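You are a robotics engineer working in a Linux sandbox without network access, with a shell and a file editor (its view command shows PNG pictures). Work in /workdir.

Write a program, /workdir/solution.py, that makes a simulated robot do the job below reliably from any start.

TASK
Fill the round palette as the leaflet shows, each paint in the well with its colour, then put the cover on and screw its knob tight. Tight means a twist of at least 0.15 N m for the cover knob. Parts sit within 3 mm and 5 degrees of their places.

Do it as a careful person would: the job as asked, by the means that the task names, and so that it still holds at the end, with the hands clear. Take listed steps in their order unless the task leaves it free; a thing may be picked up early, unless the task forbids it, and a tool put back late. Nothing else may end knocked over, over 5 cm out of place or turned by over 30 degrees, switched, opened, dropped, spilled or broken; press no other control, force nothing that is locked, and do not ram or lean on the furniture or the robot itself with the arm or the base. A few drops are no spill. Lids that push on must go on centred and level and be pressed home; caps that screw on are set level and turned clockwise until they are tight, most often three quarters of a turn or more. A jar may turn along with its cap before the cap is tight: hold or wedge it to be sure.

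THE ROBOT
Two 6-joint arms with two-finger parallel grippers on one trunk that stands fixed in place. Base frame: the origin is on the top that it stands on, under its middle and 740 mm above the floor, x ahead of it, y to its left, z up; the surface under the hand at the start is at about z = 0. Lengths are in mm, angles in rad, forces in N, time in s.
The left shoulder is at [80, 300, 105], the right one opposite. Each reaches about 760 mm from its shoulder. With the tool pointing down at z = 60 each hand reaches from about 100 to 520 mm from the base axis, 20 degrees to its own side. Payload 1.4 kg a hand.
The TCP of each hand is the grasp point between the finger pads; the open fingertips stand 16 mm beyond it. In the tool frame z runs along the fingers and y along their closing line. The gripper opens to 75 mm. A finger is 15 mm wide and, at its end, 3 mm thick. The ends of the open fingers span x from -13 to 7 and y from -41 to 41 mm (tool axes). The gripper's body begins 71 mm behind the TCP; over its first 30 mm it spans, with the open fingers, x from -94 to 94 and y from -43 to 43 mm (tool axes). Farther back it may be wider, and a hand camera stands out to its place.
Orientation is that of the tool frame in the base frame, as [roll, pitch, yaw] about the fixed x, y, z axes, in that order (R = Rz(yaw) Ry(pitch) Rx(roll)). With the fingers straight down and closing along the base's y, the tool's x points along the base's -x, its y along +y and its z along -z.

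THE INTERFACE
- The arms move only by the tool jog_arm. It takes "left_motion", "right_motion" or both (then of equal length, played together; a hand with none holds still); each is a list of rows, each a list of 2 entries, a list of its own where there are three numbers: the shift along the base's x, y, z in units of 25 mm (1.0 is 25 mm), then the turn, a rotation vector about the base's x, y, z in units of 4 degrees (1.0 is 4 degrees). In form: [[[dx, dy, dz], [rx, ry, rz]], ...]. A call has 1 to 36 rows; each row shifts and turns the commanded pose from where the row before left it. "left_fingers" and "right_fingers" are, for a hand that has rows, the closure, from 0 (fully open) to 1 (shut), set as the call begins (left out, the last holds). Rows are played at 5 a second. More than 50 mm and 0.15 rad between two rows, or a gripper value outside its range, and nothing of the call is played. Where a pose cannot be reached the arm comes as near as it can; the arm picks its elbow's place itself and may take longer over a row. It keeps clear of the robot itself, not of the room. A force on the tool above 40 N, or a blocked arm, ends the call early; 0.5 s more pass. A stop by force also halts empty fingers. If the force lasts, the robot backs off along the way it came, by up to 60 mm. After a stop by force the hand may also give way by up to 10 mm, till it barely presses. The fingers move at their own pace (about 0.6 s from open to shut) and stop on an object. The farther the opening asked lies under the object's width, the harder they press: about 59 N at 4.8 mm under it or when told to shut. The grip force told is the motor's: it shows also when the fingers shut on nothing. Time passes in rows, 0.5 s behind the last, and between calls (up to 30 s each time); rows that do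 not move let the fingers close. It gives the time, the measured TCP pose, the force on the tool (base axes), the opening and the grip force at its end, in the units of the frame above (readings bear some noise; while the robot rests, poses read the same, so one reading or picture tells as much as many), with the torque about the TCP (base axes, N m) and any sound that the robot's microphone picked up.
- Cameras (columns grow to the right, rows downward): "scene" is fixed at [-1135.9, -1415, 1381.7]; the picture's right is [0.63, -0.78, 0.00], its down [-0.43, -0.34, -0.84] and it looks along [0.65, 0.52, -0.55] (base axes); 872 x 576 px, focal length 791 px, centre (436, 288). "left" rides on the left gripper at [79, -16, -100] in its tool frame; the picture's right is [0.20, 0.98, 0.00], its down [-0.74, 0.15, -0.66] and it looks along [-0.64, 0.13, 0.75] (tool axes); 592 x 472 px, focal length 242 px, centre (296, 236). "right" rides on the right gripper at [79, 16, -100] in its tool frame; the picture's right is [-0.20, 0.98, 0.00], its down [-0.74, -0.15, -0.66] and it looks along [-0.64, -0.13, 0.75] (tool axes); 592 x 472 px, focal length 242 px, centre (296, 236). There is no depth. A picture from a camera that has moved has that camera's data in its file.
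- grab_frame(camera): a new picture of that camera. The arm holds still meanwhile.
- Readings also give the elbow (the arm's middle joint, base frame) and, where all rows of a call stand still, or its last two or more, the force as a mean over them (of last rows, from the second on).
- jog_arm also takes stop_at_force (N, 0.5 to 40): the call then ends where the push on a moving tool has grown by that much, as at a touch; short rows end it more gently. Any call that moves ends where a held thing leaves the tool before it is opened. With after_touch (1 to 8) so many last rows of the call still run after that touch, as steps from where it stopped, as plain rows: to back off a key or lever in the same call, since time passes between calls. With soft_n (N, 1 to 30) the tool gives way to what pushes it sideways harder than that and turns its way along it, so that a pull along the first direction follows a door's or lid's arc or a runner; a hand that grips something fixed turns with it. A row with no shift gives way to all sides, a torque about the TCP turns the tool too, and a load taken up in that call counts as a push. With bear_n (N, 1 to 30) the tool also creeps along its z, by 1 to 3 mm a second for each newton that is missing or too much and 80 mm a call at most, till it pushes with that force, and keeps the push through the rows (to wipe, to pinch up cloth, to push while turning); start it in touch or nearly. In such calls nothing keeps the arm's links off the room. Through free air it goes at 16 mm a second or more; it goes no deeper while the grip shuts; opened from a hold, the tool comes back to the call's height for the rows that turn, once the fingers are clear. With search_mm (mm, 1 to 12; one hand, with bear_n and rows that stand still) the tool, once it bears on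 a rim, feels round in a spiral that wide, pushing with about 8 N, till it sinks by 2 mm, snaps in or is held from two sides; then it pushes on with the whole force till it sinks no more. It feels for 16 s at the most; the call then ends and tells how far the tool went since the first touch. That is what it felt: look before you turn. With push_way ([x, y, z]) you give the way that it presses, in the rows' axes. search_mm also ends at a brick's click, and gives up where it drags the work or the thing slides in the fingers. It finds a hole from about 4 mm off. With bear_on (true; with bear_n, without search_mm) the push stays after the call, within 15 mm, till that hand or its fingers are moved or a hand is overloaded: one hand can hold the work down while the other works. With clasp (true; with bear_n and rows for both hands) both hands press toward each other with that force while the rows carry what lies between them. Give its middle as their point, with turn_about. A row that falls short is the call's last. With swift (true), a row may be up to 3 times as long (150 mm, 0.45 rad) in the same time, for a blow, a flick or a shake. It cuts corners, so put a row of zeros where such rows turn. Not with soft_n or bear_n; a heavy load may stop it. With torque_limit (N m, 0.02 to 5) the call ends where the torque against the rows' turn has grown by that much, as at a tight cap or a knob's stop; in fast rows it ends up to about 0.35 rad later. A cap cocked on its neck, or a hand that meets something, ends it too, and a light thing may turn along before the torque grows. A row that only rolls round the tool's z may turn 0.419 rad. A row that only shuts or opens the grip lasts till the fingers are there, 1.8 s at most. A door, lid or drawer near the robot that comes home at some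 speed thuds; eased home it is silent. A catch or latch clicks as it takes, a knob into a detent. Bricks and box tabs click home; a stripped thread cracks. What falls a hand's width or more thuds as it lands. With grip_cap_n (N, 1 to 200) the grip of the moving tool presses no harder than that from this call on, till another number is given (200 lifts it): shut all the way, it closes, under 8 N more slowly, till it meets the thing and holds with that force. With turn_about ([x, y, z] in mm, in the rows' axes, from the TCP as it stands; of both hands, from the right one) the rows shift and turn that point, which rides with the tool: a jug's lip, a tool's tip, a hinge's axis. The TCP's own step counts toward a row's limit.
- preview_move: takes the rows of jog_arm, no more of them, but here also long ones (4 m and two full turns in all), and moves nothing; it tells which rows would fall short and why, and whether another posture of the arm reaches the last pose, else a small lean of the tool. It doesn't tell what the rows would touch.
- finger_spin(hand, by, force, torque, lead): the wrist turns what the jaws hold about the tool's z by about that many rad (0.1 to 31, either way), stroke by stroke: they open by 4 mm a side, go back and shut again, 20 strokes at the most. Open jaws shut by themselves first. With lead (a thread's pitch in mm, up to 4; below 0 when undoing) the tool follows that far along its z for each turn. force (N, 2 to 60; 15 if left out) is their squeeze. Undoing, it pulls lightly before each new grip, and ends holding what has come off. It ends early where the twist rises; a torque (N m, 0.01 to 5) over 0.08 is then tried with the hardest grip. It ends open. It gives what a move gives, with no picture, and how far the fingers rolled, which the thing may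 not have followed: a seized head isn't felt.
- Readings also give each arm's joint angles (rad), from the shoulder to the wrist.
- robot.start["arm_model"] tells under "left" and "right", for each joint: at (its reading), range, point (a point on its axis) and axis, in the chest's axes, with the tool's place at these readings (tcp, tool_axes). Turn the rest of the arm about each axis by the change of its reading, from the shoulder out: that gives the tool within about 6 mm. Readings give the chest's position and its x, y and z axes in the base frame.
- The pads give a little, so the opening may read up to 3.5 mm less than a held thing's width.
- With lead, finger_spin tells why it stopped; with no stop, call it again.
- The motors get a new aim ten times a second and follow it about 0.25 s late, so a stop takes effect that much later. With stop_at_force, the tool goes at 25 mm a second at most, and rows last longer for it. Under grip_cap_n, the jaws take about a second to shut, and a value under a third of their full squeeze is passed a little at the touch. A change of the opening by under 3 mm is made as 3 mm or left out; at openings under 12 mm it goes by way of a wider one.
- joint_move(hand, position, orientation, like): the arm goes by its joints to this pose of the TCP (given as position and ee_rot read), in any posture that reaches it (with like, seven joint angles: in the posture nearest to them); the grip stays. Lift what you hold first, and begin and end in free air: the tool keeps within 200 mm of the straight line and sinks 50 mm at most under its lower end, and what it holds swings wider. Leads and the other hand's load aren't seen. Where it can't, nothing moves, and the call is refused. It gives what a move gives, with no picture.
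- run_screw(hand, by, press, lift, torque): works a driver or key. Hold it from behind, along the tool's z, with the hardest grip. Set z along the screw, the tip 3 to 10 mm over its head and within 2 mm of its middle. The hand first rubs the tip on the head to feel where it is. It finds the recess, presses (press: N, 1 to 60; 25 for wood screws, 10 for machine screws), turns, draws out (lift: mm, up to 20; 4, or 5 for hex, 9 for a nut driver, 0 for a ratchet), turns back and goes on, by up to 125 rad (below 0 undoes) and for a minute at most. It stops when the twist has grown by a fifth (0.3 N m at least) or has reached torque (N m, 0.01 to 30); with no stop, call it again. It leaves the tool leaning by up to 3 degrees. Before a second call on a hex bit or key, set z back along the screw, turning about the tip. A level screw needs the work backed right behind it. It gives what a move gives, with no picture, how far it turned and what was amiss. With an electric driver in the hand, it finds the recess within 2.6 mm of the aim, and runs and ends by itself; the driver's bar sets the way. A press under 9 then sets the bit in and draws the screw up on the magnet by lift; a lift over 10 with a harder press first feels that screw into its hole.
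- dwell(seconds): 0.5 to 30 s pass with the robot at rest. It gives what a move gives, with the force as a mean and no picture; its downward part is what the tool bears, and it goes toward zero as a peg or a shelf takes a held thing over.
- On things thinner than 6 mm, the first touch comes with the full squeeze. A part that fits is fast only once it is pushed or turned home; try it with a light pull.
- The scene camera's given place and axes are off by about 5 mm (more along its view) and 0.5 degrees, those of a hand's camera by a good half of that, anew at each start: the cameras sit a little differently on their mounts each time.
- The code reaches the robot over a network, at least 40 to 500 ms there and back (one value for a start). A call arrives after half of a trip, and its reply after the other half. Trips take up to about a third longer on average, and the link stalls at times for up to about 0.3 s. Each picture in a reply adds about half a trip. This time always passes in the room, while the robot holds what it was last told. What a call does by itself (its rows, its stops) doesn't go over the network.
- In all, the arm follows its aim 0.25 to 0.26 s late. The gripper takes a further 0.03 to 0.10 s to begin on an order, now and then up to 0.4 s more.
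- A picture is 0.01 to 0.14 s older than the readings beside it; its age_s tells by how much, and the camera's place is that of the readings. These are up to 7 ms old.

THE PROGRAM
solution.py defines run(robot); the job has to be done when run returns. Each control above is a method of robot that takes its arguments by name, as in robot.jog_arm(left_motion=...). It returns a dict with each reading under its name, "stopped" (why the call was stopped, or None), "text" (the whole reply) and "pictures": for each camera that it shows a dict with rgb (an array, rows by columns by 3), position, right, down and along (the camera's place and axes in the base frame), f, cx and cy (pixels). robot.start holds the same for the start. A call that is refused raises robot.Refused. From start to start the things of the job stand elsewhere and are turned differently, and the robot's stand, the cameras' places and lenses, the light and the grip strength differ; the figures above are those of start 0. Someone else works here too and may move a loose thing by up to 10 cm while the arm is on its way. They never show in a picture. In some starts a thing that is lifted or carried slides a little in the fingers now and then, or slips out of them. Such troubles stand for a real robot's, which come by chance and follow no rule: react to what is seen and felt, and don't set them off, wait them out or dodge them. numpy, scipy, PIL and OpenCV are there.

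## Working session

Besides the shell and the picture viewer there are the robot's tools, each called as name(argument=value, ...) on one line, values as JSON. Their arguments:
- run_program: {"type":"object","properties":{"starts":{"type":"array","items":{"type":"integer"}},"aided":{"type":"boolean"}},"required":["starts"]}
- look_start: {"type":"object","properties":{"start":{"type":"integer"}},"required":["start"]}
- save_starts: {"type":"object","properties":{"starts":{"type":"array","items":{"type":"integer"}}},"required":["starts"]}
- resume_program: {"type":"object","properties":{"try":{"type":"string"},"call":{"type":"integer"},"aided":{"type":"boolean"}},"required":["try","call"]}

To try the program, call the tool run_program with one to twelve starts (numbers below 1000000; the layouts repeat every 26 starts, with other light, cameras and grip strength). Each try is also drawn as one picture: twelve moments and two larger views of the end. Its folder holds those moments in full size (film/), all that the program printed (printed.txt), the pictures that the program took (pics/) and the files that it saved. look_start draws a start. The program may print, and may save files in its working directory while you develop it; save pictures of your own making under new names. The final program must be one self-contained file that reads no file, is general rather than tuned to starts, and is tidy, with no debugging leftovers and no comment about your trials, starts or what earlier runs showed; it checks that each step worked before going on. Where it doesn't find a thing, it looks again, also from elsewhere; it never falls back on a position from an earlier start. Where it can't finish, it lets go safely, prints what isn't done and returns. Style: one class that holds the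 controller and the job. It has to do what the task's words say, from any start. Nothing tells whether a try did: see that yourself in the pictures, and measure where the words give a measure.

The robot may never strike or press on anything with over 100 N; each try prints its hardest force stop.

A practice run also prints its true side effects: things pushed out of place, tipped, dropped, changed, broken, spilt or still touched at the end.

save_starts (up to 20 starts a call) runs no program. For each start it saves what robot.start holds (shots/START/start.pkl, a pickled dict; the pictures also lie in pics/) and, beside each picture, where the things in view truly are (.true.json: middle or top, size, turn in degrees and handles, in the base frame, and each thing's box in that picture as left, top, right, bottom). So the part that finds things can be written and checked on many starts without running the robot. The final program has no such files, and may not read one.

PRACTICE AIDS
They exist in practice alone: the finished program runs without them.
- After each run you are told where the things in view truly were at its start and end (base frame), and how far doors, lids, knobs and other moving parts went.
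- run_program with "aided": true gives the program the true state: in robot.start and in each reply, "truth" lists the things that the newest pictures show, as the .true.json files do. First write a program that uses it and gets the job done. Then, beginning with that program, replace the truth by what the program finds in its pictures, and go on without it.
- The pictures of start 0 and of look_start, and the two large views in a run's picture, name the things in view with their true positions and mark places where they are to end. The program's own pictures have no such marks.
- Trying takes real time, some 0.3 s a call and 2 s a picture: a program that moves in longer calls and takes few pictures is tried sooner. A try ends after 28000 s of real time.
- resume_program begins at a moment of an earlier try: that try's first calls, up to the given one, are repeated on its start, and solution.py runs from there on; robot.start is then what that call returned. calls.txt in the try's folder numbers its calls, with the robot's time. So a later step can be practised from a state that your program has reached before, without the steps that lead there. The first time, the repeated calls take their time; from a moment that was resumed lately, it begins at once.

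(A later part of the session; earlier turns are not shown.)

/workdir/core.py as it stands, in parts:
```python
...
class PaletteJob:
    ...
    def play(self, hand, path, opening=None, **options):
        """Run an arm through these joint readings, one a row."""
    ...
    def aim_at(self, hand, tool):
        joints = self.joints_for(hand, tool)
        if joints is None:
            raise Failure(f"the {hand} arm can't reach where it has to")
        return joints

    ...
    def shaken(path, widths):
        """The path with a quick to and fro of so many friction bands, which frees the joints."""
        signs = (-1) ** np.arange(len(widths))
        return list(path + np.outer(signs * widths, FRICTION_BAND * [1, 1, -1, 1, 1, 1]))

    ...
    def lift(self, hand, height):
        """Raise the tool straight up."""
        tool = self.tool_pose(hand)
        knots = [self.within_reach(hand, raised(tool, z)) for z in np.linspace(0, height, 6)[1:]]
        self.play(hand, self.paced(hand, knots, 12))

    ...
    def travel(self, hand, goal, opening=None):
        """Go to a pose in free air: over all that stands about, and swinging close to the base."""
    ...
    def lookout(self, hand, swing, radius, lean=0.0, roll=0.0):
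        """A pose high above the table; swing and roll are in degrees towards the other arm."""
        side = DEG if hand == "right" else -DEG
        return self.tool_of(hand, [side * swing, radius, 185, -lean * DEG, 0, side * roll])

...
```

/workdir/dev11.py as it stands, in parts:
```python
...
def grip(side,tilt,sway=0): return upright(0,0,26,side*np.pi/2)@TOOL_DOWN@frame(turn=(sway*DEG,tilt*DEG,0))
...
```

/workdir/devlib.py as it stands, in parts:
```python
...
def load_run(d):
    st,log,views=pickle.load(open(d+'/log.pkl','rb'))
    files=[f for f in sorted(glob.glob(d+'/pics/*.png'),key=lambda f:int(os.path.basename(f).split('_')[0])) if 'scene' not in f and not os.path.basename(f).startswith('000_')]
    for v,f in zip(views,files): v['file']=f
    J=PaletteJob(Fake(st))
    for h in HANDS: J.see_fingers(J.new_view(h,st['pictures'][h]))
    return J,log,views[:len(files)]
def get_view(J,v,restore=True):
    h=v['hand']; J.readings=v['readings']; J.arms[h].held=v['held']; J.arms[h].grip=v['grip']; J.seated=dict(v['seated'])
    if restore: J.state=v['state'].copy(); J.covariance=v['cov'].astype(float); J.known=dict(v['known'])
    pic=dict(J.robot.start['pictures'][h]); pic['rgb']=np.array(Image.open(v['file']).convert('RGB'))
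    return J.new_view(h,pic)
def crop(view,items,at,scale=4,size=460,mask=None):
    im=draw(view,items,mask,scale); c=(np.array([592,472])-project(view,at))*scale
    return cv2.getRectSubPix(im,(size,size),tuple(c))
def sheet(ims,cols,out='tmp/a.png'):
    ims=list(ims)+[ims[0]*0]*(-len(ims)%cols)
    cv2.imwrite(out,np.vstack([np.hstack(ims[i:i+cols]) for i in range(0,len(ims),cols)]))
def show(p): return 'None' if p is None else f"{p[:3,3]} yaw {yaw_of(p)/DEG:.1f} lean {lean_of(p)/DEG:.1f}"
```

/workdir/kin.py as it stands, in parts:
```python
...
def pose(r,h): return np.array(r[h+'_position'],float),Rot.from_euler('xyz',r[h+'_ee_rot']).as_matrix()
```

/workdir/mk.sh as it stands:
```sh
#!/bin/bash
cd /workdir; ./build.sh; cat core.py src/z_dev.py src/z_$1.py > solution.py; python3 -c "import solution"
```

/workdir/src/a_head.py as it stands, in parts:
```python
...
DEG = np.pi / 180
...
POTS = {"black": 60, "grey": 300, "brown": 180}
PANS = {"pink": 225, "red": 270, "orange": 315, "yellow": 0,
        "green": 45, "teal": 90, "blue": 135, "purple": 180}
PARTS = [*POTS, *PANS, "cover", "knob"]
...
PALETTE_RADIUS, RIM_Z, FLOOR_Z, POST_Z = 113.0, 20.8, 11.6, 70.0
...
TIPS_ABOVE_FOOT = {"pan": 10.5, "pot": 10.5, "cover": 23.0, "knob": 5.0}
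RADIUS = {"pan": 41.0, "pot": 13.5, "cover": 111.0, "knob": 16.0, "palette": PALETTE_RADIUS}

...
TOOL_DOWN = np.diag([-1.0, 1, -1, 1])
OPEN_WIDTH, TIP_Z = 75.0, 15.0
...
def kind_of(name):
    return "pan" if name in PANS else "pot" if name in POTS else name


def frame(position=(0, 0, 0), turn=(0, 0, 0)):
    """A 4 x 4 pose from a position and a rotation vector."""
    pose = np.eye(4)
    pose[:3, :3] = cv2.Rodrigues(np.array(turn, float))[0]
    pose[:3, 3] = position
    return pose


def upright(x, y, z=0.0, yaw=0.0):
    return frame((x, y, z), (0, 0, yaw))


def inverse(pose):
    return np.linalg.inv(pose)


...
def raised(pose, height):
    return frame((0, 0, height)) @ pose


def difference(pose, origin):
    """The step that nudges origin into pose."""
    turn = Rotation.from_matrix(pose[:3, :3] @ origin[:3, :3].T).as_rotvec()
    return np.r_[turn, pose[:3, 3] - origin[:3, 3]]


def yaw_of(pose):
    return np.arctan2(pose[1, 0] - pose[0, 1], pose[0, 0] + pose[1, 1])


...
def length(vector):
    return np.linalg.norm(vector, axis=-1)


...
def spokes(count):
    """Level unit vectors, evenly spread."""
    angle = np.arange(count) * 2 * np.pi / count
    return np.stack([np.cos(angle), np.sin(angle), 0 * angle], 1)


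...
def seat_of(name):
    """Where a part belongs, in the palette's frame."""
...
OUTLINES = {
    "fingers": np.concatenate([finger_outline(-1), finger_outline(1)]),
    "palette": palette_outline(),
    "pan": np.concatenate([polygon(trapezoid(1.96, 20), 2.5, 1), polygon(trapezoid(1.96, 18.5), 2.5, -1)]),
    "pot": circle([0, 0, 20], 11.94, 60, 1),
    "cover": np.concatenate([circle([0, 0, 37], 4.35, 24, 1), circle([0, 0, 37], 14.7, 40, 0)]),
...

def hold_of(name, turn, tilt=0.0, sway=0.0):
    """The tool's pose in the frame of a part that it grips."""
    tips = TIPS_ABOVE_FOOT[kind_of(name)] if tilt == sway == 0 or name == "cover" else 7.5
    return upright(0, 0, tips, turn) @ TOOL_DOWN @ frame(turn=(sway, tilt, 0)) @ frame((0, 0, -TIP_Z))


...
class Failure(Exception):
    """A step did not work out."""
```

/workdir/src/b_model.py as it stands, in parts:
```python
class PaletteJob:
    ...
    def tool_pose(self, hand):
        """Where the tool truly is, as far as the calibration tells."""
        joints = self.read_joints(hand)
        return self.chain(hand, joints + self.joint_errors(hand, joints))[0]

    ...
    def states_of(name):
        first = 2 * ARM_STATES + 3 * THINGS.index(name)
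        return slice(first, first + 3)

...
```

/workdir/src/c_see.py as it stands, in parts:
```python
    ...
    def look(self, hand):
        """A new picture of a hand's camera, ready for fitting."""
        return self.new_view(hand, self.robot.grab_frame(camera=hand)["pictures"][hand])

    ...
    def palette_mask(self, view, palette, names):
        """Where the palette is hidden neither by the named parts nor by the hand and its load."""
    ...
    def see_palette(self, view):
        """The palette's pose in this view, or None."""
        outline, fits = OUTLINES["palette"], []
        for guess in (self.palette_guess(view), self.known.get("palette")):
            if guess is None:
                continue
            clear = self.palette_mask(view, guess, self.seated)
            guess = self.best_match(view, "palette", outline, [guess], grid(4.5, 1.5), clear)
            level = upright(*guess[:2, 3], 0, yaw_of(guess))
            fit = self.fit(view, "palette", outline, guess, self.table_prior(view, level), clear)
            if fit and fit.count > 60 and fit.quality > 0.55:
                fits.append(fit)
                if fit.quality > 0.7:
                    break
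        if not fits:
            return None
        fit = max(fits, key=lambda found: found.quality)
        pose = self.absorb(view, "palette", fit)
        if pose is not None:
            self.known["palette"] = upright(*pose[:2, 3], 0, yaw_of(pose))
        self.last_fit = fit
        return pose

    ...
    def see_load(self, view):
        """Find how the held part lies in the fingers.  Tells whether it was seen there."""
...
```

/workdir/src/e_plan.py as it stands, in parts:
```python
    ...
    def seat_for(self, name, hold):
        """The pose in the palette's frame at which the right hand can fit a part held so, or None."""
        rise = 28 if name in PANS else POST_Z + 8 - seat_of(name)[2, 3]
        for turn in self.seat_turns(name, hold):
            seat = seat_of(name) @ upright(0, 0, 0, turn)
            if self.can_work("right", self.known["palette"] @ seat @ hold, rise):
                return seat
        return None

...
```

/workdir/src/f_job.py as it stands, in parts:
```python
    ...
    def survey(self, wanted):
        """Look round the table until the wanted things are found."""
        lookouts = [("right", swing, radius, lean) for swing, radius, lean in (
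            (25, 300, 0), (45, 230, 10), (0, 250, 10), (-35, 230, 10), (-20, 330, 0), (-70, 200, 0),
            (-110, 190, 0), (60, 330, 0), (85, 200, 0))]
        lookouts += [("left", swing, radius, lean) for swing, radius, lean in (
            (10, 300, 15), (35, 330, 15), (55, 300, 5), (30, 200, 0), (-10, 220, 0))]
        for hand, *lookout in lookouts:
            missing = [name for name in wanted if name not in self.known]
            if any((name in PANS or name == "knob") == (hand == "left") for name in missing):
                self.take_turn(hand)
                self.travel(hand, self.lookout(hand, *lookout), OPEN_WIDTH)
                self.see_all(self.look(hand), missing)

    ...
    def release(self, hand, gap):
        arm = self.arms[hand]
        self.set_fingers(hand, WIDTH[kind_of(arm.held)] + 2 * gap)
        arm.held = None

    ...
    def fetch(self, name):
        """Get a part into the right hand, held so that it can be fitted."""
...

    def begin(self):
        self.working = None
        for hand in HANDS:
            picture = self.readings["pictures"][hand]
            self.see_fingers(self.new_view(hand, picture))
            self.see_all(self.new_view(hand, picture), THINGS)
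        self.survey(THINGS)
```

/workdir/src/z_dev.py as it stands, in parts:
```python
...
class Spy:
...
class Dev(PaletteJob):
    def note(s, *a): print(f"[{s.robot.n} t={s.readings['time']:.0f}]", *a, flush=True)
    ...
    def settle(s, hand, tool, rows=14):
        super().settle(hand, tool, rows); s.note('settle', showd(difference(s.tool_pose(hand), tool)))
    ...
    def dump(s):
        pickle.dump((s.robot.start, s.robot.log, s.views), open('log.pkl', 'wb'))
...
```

```bash
cd /workdir && cut -c1-190 runs/008_start0/printed.txt
```

```text
[18 t=24] plan black right True [ 0.   0.  25.5] yaw -45.0 lean 0.0 at [ 202.63 -432.21    0.  ] yaw 0.6 lean 0.0 0.9s
[21 t=29] settle rot [0.3  0.09 0.13] pos [ 0.22  0.51 -0.38]
[23 t=32] settle rot [-0.17  0.06 -0.07] pos [-0.85 -0.14 -0.03]
[27 t=35] load black True rot [ 0.39 -3.33  0.01] pos [ 0.5   0.1  -3.32] q 0.88 w 25.4
[29 t=39] load black True rot [-0.05  2.74  0.03] pos [ 0.78 -0.46  1.18] q 0.97 w 25.4
[30 t=43] settle rot [-0.1   0.16  0.03] pos [ 0.04 -0.95 -1.15]
[35 t=52] black dither (0, 0) before [ 0.03  0.25  0.89 13.64] after [-0.11 -0.05 -0.12  0.03 -0.23  0.93] [0.3, -0.6, 1.3] pal [0.11 0.4 ]
[41 t=62] black dither (1, 0) before [-0.32  0.8   1.67 14.04] after [-0.18  0.07 -0.02  0.39 -0.13  1.64] [-2.5, -0.9, 0.1] pal [0.13 0.13]
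[47 t=72] black dither (0, 1) before [ 0.06 -0.77  2.35 14.33] after [-0.54 -0.1  -0.1  -0.02 -0.31  0.79] [0.5, 0.2, 0.1] pal [-0.25  0.87]
[53 t=81] black dither (-1, 0) before [-0.02 -0.27  0.44 14.81] after [-0.43 -0.08 -0.36 -0.4  -0.47  1.15] [0.4, 0.1, 0.3] pal [-0.72  1.29]
[59 t=91] black dither (0, -1) before [ 0.07  1.84  0.69 13.8 ] after [-0.62 -0.14 -0.17  1.68 -1.41  9.  ] [-1.6, -1.8, 4.1] pal [ 0.1  -0.59]
[65 t=101] black dither (2, 0) before [-0.03  2.82 -0.6  14.19] after [-0.72 -0.33 -0.13  3.08 -1.06  9.17] [0.4, 0.3, 3.8] pal [-0.3  -0.05]
[71 t=111] black dither (0, 2) before [ 0.07  1.36  2.39 14.85] after [-0.95 -0.05  0.15  0.61  1.39  8.84] [0.5, 0.3, 2.7] pal [-0.29  0.74]
[77 t=121] black dither (-2, 0) before [ 0.17 -2.31  1.16 13.78] after [-0.39 -0.36 -0.21 -0.73 -0.32  2.31] [-2.1, 0.1, -0.7] pal [-0.25 -0.43]
[83 t=131] black dither (0, -2) before [ 0.01 -0.41 -1.35 13.71] after [-0.7  -0.15 -0.08 -0.13 -2.75  8.79] [0.1, 0.7, 5.1] pal [ 0.75 -0.37]
[89 t=140] black dither (3, 0) before [-0.43  0.65  0.26 14.57] after [-0.89 -0.29 -0.22  2.48 -0.99  8.7 ] [0.0, -1.0, 4.6] pal [-0.35  0.58]
[95 t=150] black dither (0, 3) before [-0.14  0.05  3.52 14.23] after [-0.94 -0.12  0.32  0.24  0.28  2.75] [0.0, -1.4, 0.1] pal [-0.95  0.57]
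[101 t=157] black plain (0, 0) before [ 0.28  0.71  0.47 14.48] after [-0.49 -0.1   0.27  0.79 -0.22  5.75] [-1.6, -1.2, -0.1] pal [ 0.14 -0.21]
[107 t=164] black plain (1, 0) before [-0.13  0.7   1.61 14.  ] after [-0.57  0.02  0.06  0.96 -0.73  6.81] [1.1, -0.2, 0.5] pal [ 0.2  -0.03]
[113 t=171] black plain (0, 1) before [ 0.3  -0.44  2.02 14.11] after [-0.78 -0.03  0.27  0.5  -0.6   6.45] [-0.4, 0.2, 1.2] pal [-0.15 -0.41]
[119 t=178] black plain (-1, 0) before [-0.04 -1.98  0.75 14.74] after [-0.55 -0.25 -0.07 -1.22 -1.03  7.97] [-1.3, 0.4, 1.7] pal [-0.26  0.87]
[125 t=185] black plain (0, -1) before [ 0.21  1.07 -0.12 13.78] after [-0.27 -0.09  0.19  1.49 -1.63  7.69] [-0.2, 0.1, 2.2] pal [ 0.86 -0.12]
[131 t=191] black plain (2, 0) before [-0.07  0.8   0.83 14.86] after [-0.62 -0.08 -0.08  1.39 -1.02  7.22] [0.5, -0.3, 1.1] pal [-0.08  0.51]
[137 t=198] black plain (0, 2) before [ 0.25  0.7   2.46 15.29] after [-0.79 -0.18  0.24  1.23  0.26  7.69] [0.9, -0.3, 2.3] pal [ 0.06 -0.2 ]
[143 t=205] black plain (-2, 0) before [-0.11 -2.4   0.4  13.72] after [-0.31 -0.08 -0.14 -2.11 -0.46  8.16] [0.1, 1.4, 5.7] pal [0.36 0.2 ]
[149 t=212] black plain (0, -2) before [-0.02 -0.3  -0.72 14.39] after [-0.7  -0.16 -0.03  0.64 -3.55  8.12] [-0.7, 1.0, 5.4] pal [ 0.26 -0.38]
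[155 t=219] black plain (3, 0) before [-0.08  2.85  0.38 13.39] after [-0.49 -0.28 -0.06  3.36 -1.07  8.1 ] [1.0, 1.0, 5.8] pal [0.82 0.02]
[161 t=226] black plain (0, 3) before [-0.09 -0.3   3.23 13.3 ] after [-0.48 -0.14 -0.1   0.33  1.37  8.09] [1.8, 0.9, 5.7] pal [0.3  0.23]
[167 t=236] black wide (0, 0) before [-0.1  -0.18 -0.01 13.72] after [-0.77  0.17 -0.45 -2.23 -0.08  8.14] [-0.6, 0.5, 3.4] pal [0.19 1.63]
[173 t=246] black wide (1, 0) before [ 0.29  1.37  0.55 14.84] after [-0.56  0.19 -0.46 -0.06 -0.6   0.13] [-4.0, -1.9, -0.8] pal [-1.01 -0.13]
[179 t=256] black wide (0, 1) before [ 0.19  0.22  1.44 14.4 ] after [-0.45  0.05 -0.47 -0.07 -0.58  0.61] [-2.2, -0.8, 0.1] pal [-0.88 -0.31]
[185 t=266] black wide (-1, 0) before [ 0.09 -0.9   1.22 14.31] after [-0.53 -0.46 -0.48 -0.16 -0.85 -0.14] [-3.1, -1.2, -0.9] pal [-1.02  0.28]
[191 t=275] black wide (0, -1) before [ 0.02  0.69 -0.62 14.12] after [-0.24  0.01 -0.48 -0.12 -1.15  0.01] [0.9, -0.1, 0.6] pal [-0.54  1.02]
[197 t=285] black wide (2, 0) before [-0.04  2.93  0.79 14.11] after [-0.59  0.32 -0.13  0.19 -1.35 -0.63] [-0.3, -0.6, 0.3] pal [-0.57  0.2 ]
[203 t=295] black wide (0, 2) before [ 0.18  0.5   3.88 14.67] after [-1.01  0.07 -0.54 -0.65  1.62  8.23] [-1.8, -0.1, 4.3] pal [0.03 1.18]
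[209 t=305] black wide (-2, 0) before [ 0.06 -1.51 -0.16 14.31] after [-0.55 -0.37 -0.27 -0.18 -0.46  0.18] [-2.9, -1.3, -0.7] pal [ 0.11 -1.13]
[215 t=315] black wide (0, -2) before [-0.07 -0.68 -1.62 14.79] after [-0.23 -0.15 -0.16 -0.27 -0.9  -0.36] [-0.2, -0.1, 0.1] pal [-0.78  0.07]
[221 t=325] black wide (3, 0) before [ 0.05  2.75  0.76 14.34] after [-0.24  0.4  -0.39  0.61 -0.04  0.15] [-0.3, -0.2, 0.7] pal [-0.45  1.1 ]
[227 t=334] black wide (0, 3) before [ 0.08  0.64  4.75 13.85] after [-0.94 -0.06 -0.11  0.04  2.34  8.51] [-1.2, 2.0, 5.1] pal [-0.43  0.24]
[229 t=336] load black True rot [-0.02  0.07  0.  ] pos [ 0.02  0.02 -0.01] q 1.00 w 25.4
[230 t=339] settle rot [ 0.07 -0.2  -0.03] pos [ 0.28  0.72 -0.18]
[234 t=347] plan yellow right True [ 0.   0.  25.5] yaw 90.0 lean 0.0 at [206.14  21.09   0.  ] yaw 2.0 lean 0.0 0.0s
[237 t=353] settle rot [-0.24  0.05  0.16] pos [-0.45  0.08 -0.68]
[239 t=356] settle rot [-0.04 -0.03 -0.03] pos [-0.04 -0.63  1.42]
[241 t=360] settle rot [-0.18  0.27  0.01] pos [-0.51 -0.93  0.28]
[245 t=363] load yellow True rot [-0.04 -0.35 -0.08] pos [ 0.57 -0.48 -1.1 ] q 1.00 w 37.8
[247 t=367] load yellow True rot [-0.06  0.19  0.03] pos [ 0.33  0.25 -0.53] q 1.00 w 37.8
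[248 t=371] settle rot [ 0.33  0.15 -0.23] pos [-0.02  0.27 -0.74]
[253 t=379] yellow dither (0, 0) before [-0.27 -0.75 -1.73 13.75] after [ 0.19 -0.14 -0.02  0.55 -0.06  1.18] [-1.5, -0.5, 1.2] pal [-0.28  0.09]
[259 t=389] yellow dither (1, 0) before [ 0.21  0.95  0.24 15.74] after [-0.24 -1.28 -0.11  3.19 -0.13  9.49] [-0.2, 0.7, 4.2] pal [ 0.22 -0.83]
[265 t=399] yellow dither (0, 1) before [-0.06 -0.39  0.18 14.5 ] after [ 0.15 -0.32 -0.38  0.55 -0.07  2.31] [-2.5, -1.3, -1.3] pal [-0.43  0.83]
[271 t=409] yellow dither (-1, 0) before [ 0.07 -0.64  1.42 14.37] after [ 0.18 -0.52 -0.32  0.28  0.    1.13] [1.3, 0.5, 0.9] pal [-0.25  0.49]
[277 t=419] yellow dither (0, -1) before [ 0.21 -2.22 -1.35 13.86] after [ 0.14 -0.6  -0.19  0.67 -1.1   2.32] [-4.0, -0.5, -0.8] pal [-0.89  0.43]
[283 t=429] yellow dither (2, 0) before [ 0.15  1.39 -0.79 15.11] after [-0.33 -0.91 -0.31  3.11 -1.88  9.48] [0.3, 0.7, 3.8] pal [ 0.31 -0.43]
[289 t=439] yellow dither (0, 2) before [ 0.1   0.37  1.87 14.3 ] after [-0.05 -0.48 -0.3   0.56  0.52  3.22] [-1.8, -0.9, 0.1] pal [-0.02  0.6 ]
[295 t=448] yellow dither (-2, 0) before [-0.3  -1.69 -1.56 14.89] after [ 0.09 -0.73 -0.09 -0.37 -0.41  2.65] [-0.9, -1.2, -0.5] pal [-0.47  0.46]
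[301 t=458] yellow dither (0, -2) before [ 0.05 -1.58 -3.89 13.83] after [ 0.39 -0.37  0.09  0.49 -1.    2.1 ] [-2.3, -0.5, 0.0] pal [-0.16  0.08]
[307 t=468] yellow dither (3, 0) before [-0.07  2.86 -0.46 14.08] after [-0.27 -1.25  0.01  5.03 -1.51  9.28] [-3.4, -0.7, 3.5] pal [ 0.21 -0.92]
[313 t=478] yellow dither (0, 3) before [ 0.13 -0.14  2.24 15.02] after [ 0.11 -0.36 -0.46  0.34  2.71  9.05] [0.2, -0.6, 5.0] pal [0.05 1.35]
[319 t=485] yellow plain (0, 0) before [ 0.02 -1.16  0.46 14.8 ] after [ 0.15 -0.41 -0.13  0.45  0.43  6.61] [-0.5, 0.7, 0.5] pal [ 0.26 -0.22]
[325 t=492] yellow plain (1, 0) before [ 0.02  0.34 -0.05 13.9 ] after [ 0.19  0.02 -0.11  0.59 -0.05  6.32] [-0.5, -0.2, 1.8] pal [ 0.77 -0.4 ]
[331 t=499] yellow plain (0, 1) before [-0.12 -0.58 -0.75 13.53] after [ 0.14 -0.36 -0.15  0.67 -0.02  6.21] [0.5, 0.7, 0.1] pal [-0.45 -0.18]
[337 t=505] yellow plain (-1, 0) before [-0.11 -2.23 -0.66 13.45] after [ 0.27 -0.45 -0.01 -0.38  0.1   4.82] [-0.5, -0.1, 0.4] pal [-0.11  0.36]
[343 t=512] yellow plain (0, -1) before [-0.03 -1.9  -1.57 14.99] after [ 0.26 -0.57 -0.05  0.51 -0.18  8.04] [-0.3, -0.2, 1.5] pal [ 0.28 -0.49]
[349 t=519] yellow plain (2, 0) before [ 0.04  0.61 -0.28 15.35] after [ 0.41 -0.94  0.12  3.78  1.51  9.95] [1.0, 1.1, 3.4] pal [ 0.16 -0.1 ]
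[355 t=526] yellow plain (0, 2) before [ 0.08  0.35  2.25 13.05] after [ 0.12 -0.3   0.07  0.83  2.6   9.09] [1.6, 0.4, 4.4] pal [0.72 0.78]
[361 t=533] yellow plain (-2, 0) before [ 0.03 -2.41  0.9  14.54] after [ 0.26 -0.51 -0.03 -0.86  1.61  9.15] [-0.1, -0.2, 4.6] pal [-0.06  0.77]
[367 t=540] yellow plain (0, -2) before [ 0.14  0.49 -0.56 14.56] after [ 0.41 -0.46  0.1   0.47 -0.75  6.96] [0.0, 0.3, 1.3] pal [ 0.01 -1.16]
[373 t=547] yellow plain (3, 0) before [-0.07  3.18 -0.26 15.65] after [ 0.04 -0.54  0.09  3.92  0.08  9.88] [1.4, 0.9, 5.8] pal [0.11 0.4 ]
[379 t=554] yellow plain (0, 3) before [-0.15 -1.18  1.55 13.76] after [ 0.28 -0.36 -0.2   1.02  2.8   9.18] [0.8, 0.2, 3.7] pal [0.41 0.31]
[385 t=564] yellow wide (0, 0) before [-0.05 -0.63 -0.63 14.1 ] after [-0.   -0.55 -0.29  0.62 -1.18  1.18] [-2.3, -0.8, 1.0] pal [-0.37  0.54]
[391 t=573] yellow wide (1, 0) before [ 0.32  1.19  1.69 14.48] after [ 0.   -0.23 -0.22  0.72 -1.22  1.12] [-1.6, -1.2, 0.5] pal [-0.16  0.43]
[397 t=583] yellow wide (0, 1) before [-0.04 -1.07  0.04 14.35] after [-0.23 -0.3  -0.31  0.65 -1.1   0.95] [-2.5, -2.0, -0.5] pal [-1.12  0.61]
[403 t=593] yellow wide (-1, 0) before [ 0.19 -1.99 -0.34 14.68] after [ 0.18 -0.64 -0.37  0.37 -0.89  1.98] [-3.3, -1.0, -1.4] pal [-0.89  0.62]
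[409 t=603] yellow wide (0, -1) before [ 0.01 -1.06 -1.89 14.8 ] after [ 0.1  -0.61 -0.17  0.68 -1.06  1.27] [-3.3, -0.4, -1.9] pal [-0.81 -0.32]
[415 t=613] yellow wide (2, 0) before [ 0.25  1.01 -0.09 15.73] after [-0.38 -1.9  -0.59  5.98 -3.98  9.07] [-0.7, -1.7, 1.8] pal [-0.23  0.8 ]
[421 t=623] yellow wide (0, 2) before [-0.02 -0.22  2.15 14.32] after [-0.61 -0.35 -0.5   0.59 -1.    0.98] [-1.3, -0.4, 0.3] pal [-0.51  1.25]
[427 t=633] yellow wide (-2, 0) before [ 0.18 -3.31  0.04 13.31] after [ 0.05 -1.17 -0.17  0.41 -1.    1.33] [-1.8, -1.3, 0.5] pal [-1.14  1.16]
[433 t=642] yellow wide (0, -2) before [-0.01 -0.79 -3.49 14.74] after [ 0.44 -0.38 -0.16  0.65 -1.15  1.46] [-1.9, -1.9, 0.0] pal [-0.62  0.27]
[439 t=652] yellow wide (3, 0) before [ 0.26  3.    0.42 15.36] after [-0.37 -1.7  -0.4   6.66 -3.01  9.19] [-1.5, 0.4, 2.2] pal [0.34 0.05]
[445 t=662] yellow wide (0, 3) before [-0.3   0.19  2.   14.45] after [-0.37 -0.52 -0.44  0.47 -0.11  1.  ] [-1.4, -1.1, 0.1] pal [0.14 1.76]
[447 t=663] load yellow True rot [ 0.02 -0.08  0.01] pos [-0.02 -0.01 -0.06] q 1.00 w 37.8
[448 t=667] settle rot [0.06 0.08 0.07] pos [ 1.    0.11 -0.44]
```

```bash
cd /workdir && python3 - <<'EOF'
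s=open('src/a_head.py').read()
s=s.replace('''RADIUS = {"pan"''','''MOUTH_Z = {"pan": RIM_Z, "pot": RIM_Z, "cover": POST_Z - 16, "knob": POST_Z}
RADIUS = {"pan"''')
open('src/a_head.py','w').write(s)
s=open('src/c_see.py').read()
s=s.replace('''        if pose is not None:
            self.known["palette"] = upright(*pose[:2, 3], 0, yaw_of(pose))
''','''        if pose is not None:
            yaw, x, y = self.state[self.states_of("palette")]
            self.known["palette"] = upright(x, y, 0, yaw)
''')
s+='''    def see_seated(self, view, name):
        """Whether a part sits in its seat, level and right down."""
        palette = self.see_palette(view)
        if palette is None:
            return False
        seat = palette @ seat_of(name)
        prior = seat, np.diag([0.03, 0.03, 0.03, 1.5, 1.5, 1.5]) ** 2
        clear = self.palette_mask(view, palette, []) if name in POTS else view.clear
        fit = self.fit(view, name, OUTLINES[kind_of(name)], seat, prior, clear)
        self.last_fit = fit
        if not fit or fit.quality < (0.5 if name == "cover" else 0.7):
            return False
        error = difference(fit.pose, seat)
        self.last_error = error
        return length(error[3:]) < 2.5 and length(error[:2]) < 3 * DEG

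'''
open('src/c_see.py','w').write(s)
s=open('src/f_job.py').read()
s=s.replace("self.travel(hand, self.lookout(hand, *lookout), OPEN_WIDTH)","self.travel(hand, self.lookout(hand, *lookout), None if self.arms[hand].held else OPEN_WIDTH)")
s=s.replace('''    def begin(self):''','''    def over_seat(self, seat, z):
        """The tool pose that holds the right hand's part over a seat, with its foot at z."""
        return raised(self.known["palette"] @ seat, z - seat[2, 3]) @ inverse(self.arms["right"].grip)

    def sight(self):
        """Look at the palette and the held part.  Tells whether the palette is where it was."""
        view, before = self.look("right"), self.known["palette"]
        seen = self.see_palette(view)
        if not self.see_load(view):
            raise Failure("it is no longer in the fingers")
        if seen is None:
            del self.known["palette"]
        return seen is not None and length((seen - before)[:2, 3]) < 10

    def approach(self, name):
        """Bring the held part to just above its seat.  Gives the seat."""
        for _ in range(4):
            self.survey(["palette"])
            if "palette" not in self.known:
                raise Failure("the palette is nowhere to be seen")
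            seat = self.seat_for(name, inverse(self.arms["right"].grip))
            if seat is None:
                raise Failure("its seat is out of reach")
            self.travel("right", self.over_seat(seat, clearing_z(name)))
            if self.sight():
                self.settle("right", self.over_seat(seat, MOUTH_Z[kind_of(name)] + 6), 10)
                if self.sight():
                    return seat
                self.lift("right", clearing_z(name) - MOUTH_Z[kind_of(name)])
        raise Failure("the palette does not stay in its place")

    def load_z(self):
        return (self.tool_pose("right") @ self.arms["right"].grip)[2, 3]

    def shake_down(self, seat, z, width):
        """Lower the held part to z, shaking it so that it finds its way in."""
        end = self.aim_at("right", self.over_seat(seat, z))
        path = np.linspace(self.arms["right"].aim, end, max(round((self.load_z() - z) / 1.0), 2))
        widths = np.r_[np.full(len(path), width), np.linspace(width, 0.3, 6)]
        self.play("right", self.shaken(np.vstack([path, [end] * 6]), widths))

    def insert(self, name):
        """Lower the held part into its seat, feeling round for it if it sits up on the edge."""
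        seat, mouth = self.approach(name), MOUTH_Z[kind_of(name)]
        for attempt, offset in enumerate(np.vstack([np.zeros((2, 3)), 1.6 * spokes(6)])):
            aim = seat @ frame(offset + ([-0.6, 0, 0] if name in PANS else 0))
            self.shake_down(aim, mouth - 11, 2.3 if attempt else 1.6)
            self.note("insert", attempt, "z", self.load_z(), self.readings["right_contact_force"])
            if self.load_z() < mouth - 5:
                return seat
            self.lift("right", 16)
            self.settle("right", self.over_seat(seat, mouth + 6), 8)
            if not self.sight():
                seat = self.approach(name)
        raise Failure("it does not go into its seat")

    def fit_part(self, name):
        """Put a paint or the cover into its place, and check that it sits there."""
        self.fetch(name)
        seat = self.insert(name)
        if name == "cover":
            self.shake_down(seat, RIM_Z - 3, 1.2)
        self.release("right", 4)
        self.seated[name] = seat
        del self.known[name]
        self.lift("right", 30)
        ok = self.see_seated(self.look("right"), name)
        self.note("seated", name, ok, self.last_fit and self.last_fit.quality, self.last_error)
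        if name in POTS:
            self.lift("right", 36)

    def begin(self):''')
open('src/f_job.py','w').write(s)
s=open('src/a_head.py').read()
s=s.replace('''def hold_of(name''','''def clearing_z(name):
    """How high a part's foot has to be to come over its seat."""
    return 43.0 if name in PANS else POST_Z + 10


def hold_of(name''')
open('src/a_head.py','w').write(s)
s=open('src/e_plan.py').read()
s=s.replace("rise = 28 if name in PANS else POST_Z + 8 - seat_of(name)[2, 3]","rise = clearing_z(name) - seat_of(name)[2, 3] - 5")
open('src/e_plan.py','w').write(s)
s=open('src/z_dev.py').read()
s+='''    last_error = None
    def checkpoint(s, tag):
        s.robot.dwell(seconds=0.5)
        pickle.dump({k: v for k, v in s.__dict__.items() if k not in ('robot', 'views', 'last_fit')}, open(f'cp_{tag}.pkl', 'wb'))
        s.note('checkpoint', tag)
def resumed(robot, path):
    J = Dev.__new__(Dev); J.__dict__.update(pickle.load(open(path, 'rb'))); J.robot = Spy(robot); J.robot.start = None
    return J
'''
open('src/z_dev.py','w').write(s)
EOF
cat > src/z_exp3.py <<'EOF'
def run(robot):
    spy = Spy(robot); J = Dev(spy)
    try:
        J.begin()
        for name in PARTS[:-1]:
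            if name == 'cover': J.checkpoint('cover')
            J.fit_part(name)
        J.fetch('knob'); J.checkpoint('knob')
        seat = J.approach('knob')
        J.shake_down(seat, 62, 1.6); J.note('knob z', J.load_z(), J.readings['right_contact_force']); J.sight()
        J.checkpoint('spin')
    finally:
        J.dump()
EOF
./mk.sh exp3
```

```text
(no output)
```

run_program(starts=[0], aided=true)

```text
start 0: the program crashed; ended at 588 s after 353 calls; force stops 0; side effects: cw cover is still touched; picture: runs/009_start0/film.png
truly, at the start (base frame, mm): round palette middle [337.0, -202.0, 35.0], turned -99.0 degrees; blue paint pan middle [170.0, -81.0, 10.0], turned -1.0 degrees; red paint pan middle [376.0, -13.0, 10.0], turned -1.0 degrees; green paint pan middle [473.0, -15.0, 10.0], turned 12.0 degrees; yellow paint pan middle [216.0, 21.0, 10.0], turned 1.0 degrees; purple paint pan middle [289.0, -14.0, 10.0], turned -13.0 degrees; orange paint pan middle [470.0, 85.0, 10.0], turned -5.0 degrees; teal paint pan middle [245.0, 189.0, 10.0], turned -12.0 degrees; pink paint pan middle [353.0, 81.0, 10.0], turned -27.0 degrees; grey paint pot middle [210.0, -369.0, 10.0], turned -91.0 degrees; black paint pot middle [210.0, -429.0, 10.0], turned -61.0 degrees; brown paint pot middle [223.0, -505.0, 10.0], turned -103.0 degrees; palette cover middle [408.0, -466.0, 18.0], turned -92.0 degrees; cover knob middle [462.0, 195.0, 9.0], turned -96.0 degrees; palette leaflet middle [644.0, -154.0, 133.0], turned -92.0 degrees; saucer middle [57.0, -535.0, 14.0], turned -90.0 degrees
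truly, at the end (base frame, mm): round palette middle [337.0, -202.0, 35.0], turned -99.0 degrees; blue paint pan middle [293.0, -142.0, 22.0], turned 126.0 degrees; red paint pan middle [326.0, -275.0, 22.0], turned -99.0 degrees; green paint pan middle [397.0, -158.0, 22.0], turned 36.0 degrees; yellow paint pan middle [410.0, -213.0, 22.0], turned -9.0 degrees; purple paint pan middle [264.0, -191.0, 22.0], turned 171.0 degrees; orange paint pan middle [381.0, -261.0, 22.0], turned -54.0 degrees; teal paint pan middle [348.0, -129.0, 22.0], turned 81.0 degrees; pink paint pan middle [277.0, -245.0, 22.0], turned -144.0 degrees; grey paint pot middle [348.0, -229.0, 22.0], turned -128.0 degrees; black paint pot middle [355.0, -180.0, 22.0], turned 35.0 degrees; brown paint pot middle [309.0, -198.0, 22.0], turned -51.0 degrees; palette cover middle [341.0, -201.0, 74.0], turned -46.0 degrees; cover knob middle [462.0, 195.0, 9.0], turned -96.0 degrees; palette leaflet middle [644.0, -154.0, 133.0], turned -92.0 degrees; saucer middle [57.0, -535.0, 14.0], turned -90.0 degrees
 load cover True rot [ 0.11  0.34 -0.02] pos [ 0.15 -0.14  0.07] q 0.72 w 29.1
[320 t=515] settle rot [ 0.07  0.4  -0.14] pos [-0.1  -1.07 -2.24]
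[321 t=515] load cover True rot [ 0.58  0.43 -0.01] pos [ 3.71  0.18 -3.79] q 0.84 w 29.1
[322 t=521] insert 0 z 57.730882792329425 [1.6, 1.3, 9.5]
[324 t=525] settle rot [-0.11 -0.01  0.16] pos [ 0.02  0.07 -0.59]
[325 t=525] load cover True rot [-0.04  0.08  0.02] pos [ 0.13  0.03 -0.06] q 0.82 w 29.1
[326 t=530] insert 1 z 58.06890734213265 [2.9, 0.9, 8.7]
[328 t=534] settle rot [-0.05 -0.09  0.11] pos [ 0.13  0.3  -0.12]
[329 t=534] load cover True rot [-0.03 -0.02  0.01] pos [ 0.05  0.02 -0.08] q 0.84 w 29.1
[330 t=539] insert 2 z 57.915236558852996 [0.3, 0.5, 8.5]
[332 t=543] settle rot [ 0.06  0.04 -0.11] pos [ 0.44 -0.3  -0.12]
[333 t=543] load cover True rot [-0.04  0.02  0.02] pos [ 0.05  0.04 -0.07] q 0.84 w 29.1
[334 t=548] insert 3 z 57.68841840039111 [-0.4, -1.5, 7.3]
[336 t=552] settle rot [-0.04  0.11  0.09] pos [-1.93 -0.24  0.58]
[337 t=552] load cover True rot [-0.03  0.05  0.01] pos [ 0.07  0.02 -0.04] q 0.84 w 29.1
[338 t=557] insert 4 z 58.19032773691691 [0.9, 0.2, 7.9]
[340 t=561] settle rot [-0.14 -0.18 -0.18] pos [-0.19 -0.71  0.01]
[341 t=561] load cover True rot [ 0.03  0.15 -0.  ] pos [ 0.11 -0.03  0.01] q 0.86 w 29.1
[342 t=566] insert 5 z 57.84032207267887 [-0.8, -1.3, 6.3]
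[344 t=570] settle rot [-0.04  0.09  0.05] pos [ 0.04  0.5  -0.44]
[345 t=570] load cover True rot [-0.04 -0.02  0.01] pos [ 0.    0.03 -0.06] q 0.84 w 29.1
[346 t=575] insert 6 z 57.99074785113523 [-0.8, -0.4, 7.9]
[348 t=579] settle rot [-0.06 -0.03 -0.13] pos [-0.43 -0.38  0.76]
[349 t=579] load cover True rot [0.   0.09 0.  ] pos [ 0.06  0.01 -0.  ] q 0.84 w 29.1
[350 t=584] insert 7 z 57.99678775437629 [0.5, 0.7, 7.7]
[352 t=588] settle rot [ 0.22 -0.24  0.19] pos [-0.36 -0.01  1.45]
[353 t=588] load cover True rot [ 0.04  0.08 -0.02] pos [1.87 0.29 0.27] q 0.80 w 29.1
Traceback (most recent call last):
  File "solution.py", line 1227, in run
    J.fit_part(name)
    ~~~~~~~~~~^^^^^^
  File "solution.py", line 1156, in fit_part
    seat = self.insert(name)
  File "solution.py", line 1151, in insert
    raise Failure("it does not go into its seat")
<run_path>.Failure: it does not go into its seat
```

```bash
cd /workdir && grep -v settle runs/009_start0/printed.txt | cut -c1-150
```

```text
[18 t=25] plan black right True [ 0.   0.  25.5] yaw -45.0 lean 0.0 at [ 202.42 -431.9     0.  ] yaw 0.6 lean 0.0 0.9s
[27 t=36] load black True rot [ 0.58 -3.64  0.01] pos [ 0.22 -0.05 -3.11] q 0.91 w 25.4
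[29 t=40] load black True rot [0.02 2.05 0.09] pos [ 0.58 -0.51  0.95] q 0.89 w 25.4
[31 t=44] load black True rot [-0.25  1.06  0.  ] pos [0.37 0.02 0.45] q 1.00 w 25.4
[32 t=48] insert 0 z 12.79027012851228 [0.6, -0.4, 1.6]
[35 t=51] seated black True 1.0 [0.   0.01 0.   0.4  0.04 0.13]
[37 t=52] plan grey right True [ 0.   0.  25.5] yaw -30.0 lean 0.0 at [ 202.34 -371.57    0.  ] yaw -1.2 lean 0.0 0.1s
[46 t=65] load grey True rot [-0.01 -2.43  0.  ] pos [-0.6  -0.16 -1.15] q 0.74 w 25.4
[48 t=68] load grey True rot [ 0.   -1.04  0.  ] pos [-0.33  0.13 -0.61] q 0.97 w 25.4
[50 t=72] load grey True rot [ 0.13 -0.41  0.07] pos [ 0.04  0.1  -0.23] q 0.74 w 25.4
[51 t=77] insert 0 z 14.153067918013594 [1.1, -0.9, 3.8]
[54 t=79] seated grey True 1.0 [-0.    0.    0.    0.1  -0.08  0.71]
[55 t=81] plan brown right True [ 0.   0.  25.5] yaw -60.0 lean 0.0 at [ 215.38 -509.15    0.  ] yaw -0.0 lean 0.0 0.0s
[64 t=93] load brown True rot [-0.17 -0.74 -0.02] pos [-0.04 -0.25 -0.43] q 0.76 w 25.4
[66 t=97] load brown True rot [ 1.15 -2.68  0.03] pos [ 0.93 -0.06 -3.53] q 0.86 w 25.4
[68 t=101] load brown True rot [-0.08  2.6   0.15] pos [ 0.52 -0.16  1.28] q 0.97 w 25.4
[69 t=106] insert 0 z 13.447019662497791 [-0.7, -0.2, 0.6]
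[72 t=108] seated brown True 1.0 [ 0.   -0.   -0.    0.02 -0.23  0.19]
[73 t=110] plan pink left False [ 0.   0.  25.5] yaw -90.0 lean 0.0 at [344.29  81.63   0.  ] yaw -26.8 lean 0.0 0.1s
[87 t=132] load pink True rot [ 0.21 -0.5   0.08] pos [-0.01  0.31 -0.41] q 1.00 w 37.8
[89 t=135] load pink True rot [ 0.18 -0.01  0.14] pos [ 0.19 -0.18 -0.07] q 0.98 w 37.8
[92 t=140] plan pink right True [ 0.   0.  25.5] yaw 90.0 lean 0.0 at [320. 100.   0.] yaw 45.0 lean 0.0 0.0s
[106 t=164] load pink True rot [-0.06 -0.43 -0.07] pos [ 0.21 -0.43 -0.52] q 1.00 w 37.8
[108 t=171] load pink True rot [-0.04  0.36 -0.01] pos [ 0.43  0.13 -0.45] q 1.00 w 37.8
[110 t=174] load pink True rot [-0.06  0.09  0.04] pos [ 0.08  0.07 -0.09] q 0.98 w 37.8
[111 t=179] insert 0 z 13.033796045202418 [2.0, -0.5, 2.4]
[114 t=182] seated pink True 1.0 [ 0.    0.01 -0.   -0.69  0.79  1.51]
[114 t=182] plan red right True [ 0.   0.  25.5] yaw 90.0 lean 0.0 at [368.05 -12.03   0.  ] yaw -0.6 lean 0.0 0.0s
[123 t=196] load red True rot [-0.26  0.15  0.07] pos [ 0.04 -0.22 -0.09] q 1.00 w 37.8
[125 t=200] load red True rot [-0.17  0.18 -0.04] pos [ 0.26  0.07 -0.24] q 1.00 w 37.8
[127 t=203] load red True rot [-0.02 -0.02 -0.06] pos [ 0.09  0.04 -0.17] q 1.00 w 37.8
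[128 t=209] insert 0 z 12.430728010170817 [1.5, 0.0, 1.8]
[131 t=211] seated red True 1.0 [-0.01  0.01  0.   -0.02  0.03  0.61]
[131 t=211] plan orange left False [ 0.   0.  25.5] yaw -90.0 lean 0.0 at [457.79  88.36   0.  ] yaw -4.7 lean 0.0 0.1s
[143 t=230] load orange True rot [0.13 0.15 0.05] pos [ 0.1  -0.17 -0.11] q 1.00 w 37.8
[145 t=233] load orange True rot [0.31 0.3  0.04] pos [ 0.25 -0.09 -0.09] q 1.00 w 37.8
[148 t=239] plan orange right True [ 0.   0.  25.5] yaw 90.0 lean 0.0 at [320. 100.   0.] yaw 60.0 lean 0.0 0.0s
[162 t=263] load orange True rot [-0.03 -0.13  0.03] pos [ 0.48 -0.08 -0.39] q 1.00 w 37.8
[164 t=268] load orange True rot [-0.05  0.35 -0.19] pos [ 0.32  0.1  -0.16] q 1.00 w 37.8
[166 t=271] load orange True rot [-0.01 -0.09 -0.  ] pos [-0.04 -0.   -0.06] q 1.00 w 37.8
[167 t=276] insert 0 z 12.178402734823226 [-1.3, 0.4, -0.2]
[170 t=279] seated orange True 1.0 [-0.01  0.01  0.   -0.34  0.18  0.88]
[170 t=279] plan yellow right True [ 0.   0.  25.5] yaw 90.0 lean 0.0 at [206.42  21.     0.  ] yaw 2.0 lean 0.0 0.0s
[179 t=291] load yellow True rot [-0.08 -0.25  0.2 ] pos [ 0.61 -0.26 -1.11] q 1.00 w 37.8
[181 t=296] load yellow True rot [-0.23  0.16 -0.06] pos [ 0.31  0.19 -0.48] q 1.00 w 37.8
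[183 t=299] load yellow True rot [-0.08  0.03  0.01] pos [ 0.06  0.07 -0.16] q 1.00 w 37.8
[184 t=304] insert 0 z 12.081883457192777 [-1.0, -0.9, 0.6]
[187 t=307] seated yellow True 1.0 [-0.01  0.    0.    0.18  0.51  0.61]
[187 t=307] plan green right True [ 0.   0.  25.5] yaw -90.0 lean 0.0 at [463.39 -14.88   0.  ] yaw 12.1 lean 0.0 0.0s
[196 t=321] load green True rot [-0.07  1.03 -0.36] pos [ 0.17 -0.06  0.41] q 0.81 w 37.8
[198 t=323] load green True rot [0.11 0.32 0.05] pos [ 0.11 -0.07  0.26] q 0.72 w 37.8
[200 t=327] load green True rot [0.17 0.12 0.11] pos [ 0.03 -0.09  0.1 ] q 0.72 w 37.8
[201 t=332] insert 0 z 12.544052473850797 [2.4, 0.6, 1.8]
[204 t=334] seated green True 1.0 [ 0.    0.01 -0.   -0.17 -0.17  0.66]
[206 t=337] plan teal left False [ 0.   0.  25.5] yaw -90.0 lean 0.0 at [235.07 190.87   0.  ] yaw -11.7 lean 0.0 0.8s
[215 t=350] load teal True rot [-0.01 -0.26  0.16] pos [ 0.23  0.07 -0.41] q 0.87 w 37.8
[217 t=353] load teal True rot [-0.08  0.15 -0.44] pos [ 0.36  0.07 -0.35] q 0.80 w 37.8
[222 t=362] plan teal right True [ 0.   0.  25.5] yaw -90.0 lean 0.0 at [180.  40.   0.] yaw 60.0 lean 0.0 0.7s
[231 t=374] load teal True rot [-0.07 -2.56  0.21] pos [-0.56 -0.48 -1.23] q 0.88 w 37.8
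[233 t=377] load teal True rot [-0.15  1.86 -0.15] pos [0.52 0.08 1.01] q 0.91 w 37.8
[235 t=380] load teal True rot [-0.07  0.11  0.05] pos [-0.01 -0.01  0.15] q 0.97 w 37.8
[236 t=386] insert 0 z 10.713342615784526 [-0.8, -0.5, 0.0]
[239 t=388] seated teal True 1.0 [ 0.01  0.01 -0.   -0.06 -0.26 -0.26]
[241 t=391] plan blue left False [ 0.   0.  25.5] yaw -90.0 lean 0.0 at [160.47 -82.6    0.  ] yaw -0.7 lean 0.0 0.8s
[252 t=408] load blue True rot [ 0.11 -1.42  0.28] pos [ 0.66  0.14 -1.51] q 0.81 w 37.8
[254 t=410] load blue True rot [-0.17 -0.27 -0.51] pos [ 0.26  0.11 -0.81] q 0.77 w 37.8
[259 t=419] plan blue right True [ 0.   0.  25.5] yaw -90.0 lean 0.0 at [180.   0.   0.] yaw 60.0 lean 0.0 0.8s
[268 t=432] load blue True rot [ 0.   -2.05  0.28] pos [ 0.28 -0.49 -0.98] q 0.89 w 37.8
[270 t=434] load blue True rot [-0.29  1.67 -0.07] pos [0.58 0.17 0.9 ] q 0.98 w 37.8
[272 t=438] load blue True rot [-0.2   0.04 -0.03] pos [-0.09  0.06  0.15] q 0.98 w 37.8
[273 t=443] insert 0 z 12.124310268853417 [-1.1, -2.5, 0.4]
[276 t=445] seated blue True 0.9859154929577465 [-0.    0.02  0.   -0.24 -0.08  0.47]
[276 t=445] plan purple right False [ 0.   0.  25.5] yaw 90.0 lean 0.0 at [279.67 -14.32   0.  ] yaw -13.1 lean 0.0 0.1s
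[285 t=457] load purple True rot [-0.19 -0.31 -0.12] pos [ 0.1  -0.38 -0.42] q 0.82 w 37.8
[287 t=460] load purple True rot [ 0.07 -1.99  0.22] pos [-0.68 -0.1  -1.01] q 0.73 w 37.8
[290 t=465] plan purple right True [ 0.   0.  25.5] yaw -90.0 lean 0.0 at [240. -20.   0.] yaw -105.0 lean 0.0 0.0s
[299 t=480] load purple True rot [ 0.03 -1.13 -0.42] pos [-0.02 -0.44 -0.43] q 0.90 w 37.8
[301 t=483] load purple True rot [0.03 0.45 0.16] pos [ 0.11 -0.04  0.34] q 0.89 w 37.8
[303 t=487] load purple True rot [0.05 0.   0.11] pos [-0.05 -0.06  0.14] q 0.98 w 37.8
[304 t=492] insert 0 z 12.68461833958889 [0.4, 1.4, 1.6]
[307 t=494] seated purple True 1.0 [-0.01  0.01  0.   -0.21  0.09 -0.1 ]
[308 t=494] checkpoint cover
[308 t=494] plan cover right True [ 0.  0. 38.] yaw -30.0 lean 0.0 at [ 404.49 -465.53    0.  ] yaw -1.4 lean 0.0 0.0s
[317 t=508] load cover True rot [ 0.17  1.71 -0.03] pos [0.05 0.1  0.59] q 0.78 w 29.1
[319 t=512] load cover True rot [ 0.11  0.34 -0.02] pos [ 0.15 -0.14  0.07] q 0.72 w 29.1
[321 t=515] load cover True rot [ 0.58  0.43 -0.01] pos [ 3.71  0.18 -3.79] q 0.84 w 29.1
[322 t=521] insert 0 z 57.730882792329425 [1.6, 1.3, 9.5]
[325 t=525] load cover True rot [-0.04  0.08  0.02] pos [ 0.13  0.03 -0.06] q 0.82 w 29.1
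[326 t=530] insert 1 z 58.06890734213265 [2.9, 0.9, 8.7]
[329 t=534] load cover True rot [-0.03 -0.02  0.01] pos [ 0.05  0.02 -0.08] q 0.84 w 29.1
[330 t=539] insert 2 z 57.915236558852996 [0.3, 0.5, 8.5]
[333 t=543] load cover True rot [-0.04  0.02  0.02] pos [ 0.05  0.04 -0.07] q 0.84 w 29.1
[334 t=548] insert 3 z 57.68841840039111 [-0.4, -1.5, 7.3]
[337 t=552] load cover True rot [-0.03  0.05  0.01] pos [ 0.07  0.02 -0.04] q 0.84 w 29.1
[338 t=557] insert 4 z 58.19032773691691 [0.9, 0.2, 7.9]
[341 t=561] load cover True rot [ 0.03  0.15 -0.  ] pos [ 0.11 -0.03  0.01] q 0.86 w 29.1
[342 t=566] insert 5 z 57.84032207267887 [-0.8, -1.3, 6.3]
[345 t=570] load cover True rot [-0.04 -0.02  0.01] pos [ 0.    0.03 -0.06] q 0.84 w 29.1
[346 t=575] insert 6 z 57.99074785113523 [-0.8, -0.4, 7.9]
[349 t=579] load cover True rot [0.   0.09 0.  ] pos [ 0.06  0.01 -0.  ] q 0.84 w 29.1
[350 t=584] insert 7 z 57.99678775437629 [0.5, 0.7, 7.7]
[353 t=588] load cover True rot [ 0.04  0.08 -0.02] pos [1.87 0.29 0.27] q 0.80 w 29.1
Traceback (most recent call last):
  File "solution.py", line 1227, in run
    J.fit_part(name)
    ~~~~~~~~~~^^^^^^
  File "solution.py", line 1156, in fit_part
    seat = self.insert(name)
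  File "solution.py", line 1151, in insert
    raise Failure("it does not go into its seat")
<run_path>.Failure: it does not go into its seat
```

```bash
cd /workdir && ls runs/009_start0 src && cat > dev16.py <<'EOF'
from devlib import *
import sys
J,log,vs=load_run(sys.argv[1]); ims=[]; want=[int(a) for a in sys.argv[2:]]
for k,w in enumerate(vs):
    if w['n'] in want:
        v=get_view(J,w); a=J.arms[v.hand]
        if w['held']:
            ok=J.see_load(v); print(w['n'],w['held'],ok,'%.2f'%J.last_fit.quality,show(a.grip@TOOL_DOWN),w['file'][-14:])
            ims.append(crop(v,[(OUTLINES[kind_of(w['held'])],v.tool@a.grip)],v.tool[:3,3],3 if w['held'] in PANS else 5))
        else: ims.append(crop(v,[],v.tool[:3,3],4))
sheet(ims,4)
EOF
python3 dev16.py runs/009_start0 314 317 319 321 325 353 196 200 231 254 287 46
```

```text
runs/009_start0:
calls.txt
cp_cover.pkl
film
film.png
log.pkl
pics
printed.txt
solution.py

src:
a_head.py
b_model.py
c_see.py
d_move.py
e_plan.py
f_job.py
z_dev.py
z_exp1.py
z_exp2.py
z_exp3.py
46 grey True 0.74 [-1.96 -0.16 23.99] yaw -30.0 lean 2.5 /055_right.png
196 green True 0.81 [-0.12 -0.04 26.21] yaw -90.4 lean 1.1 /228_right.png
200 green True 0.72 [ 0.11 -0.21 26.44] yaw -90.2 lean 1.6 /232_right.png
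231 teal True 0.86 [ 0.05 -0.47 25.  ] yaw -89.9 lean 2.3 /266_right.png
254 blue True 0.72 [ 1.55 -0.1  22.79] yaw -89.4 lean 2.2 s/290_left.png
287 purple True 0.73 [ 0.02 -0.43 24.94] yaw 89.9 lean 2.5 /325_right.png
317 cover True 0.78 [-1.21  0.1  37.83] yaw -30.0 lean 1.4 /357_right.png
319 cover True 0.72 [-1.06 -0.05 37.9 ] yaw -30.0 lean 1.7 /359_right.png
321 cover True 0.84 [ 2.64  0.14 34.13] yaw -30.0 lean 2.3 /361_right.png
325 cover True 0.82 [ 2.77  0.17 34.04] yaw -30.0 lean 2.3 /366_right.png
353 cover True 0.80 [ 4.98  0.55 34.07] yaw -30.0 lean 2.6 /396_right.png
```

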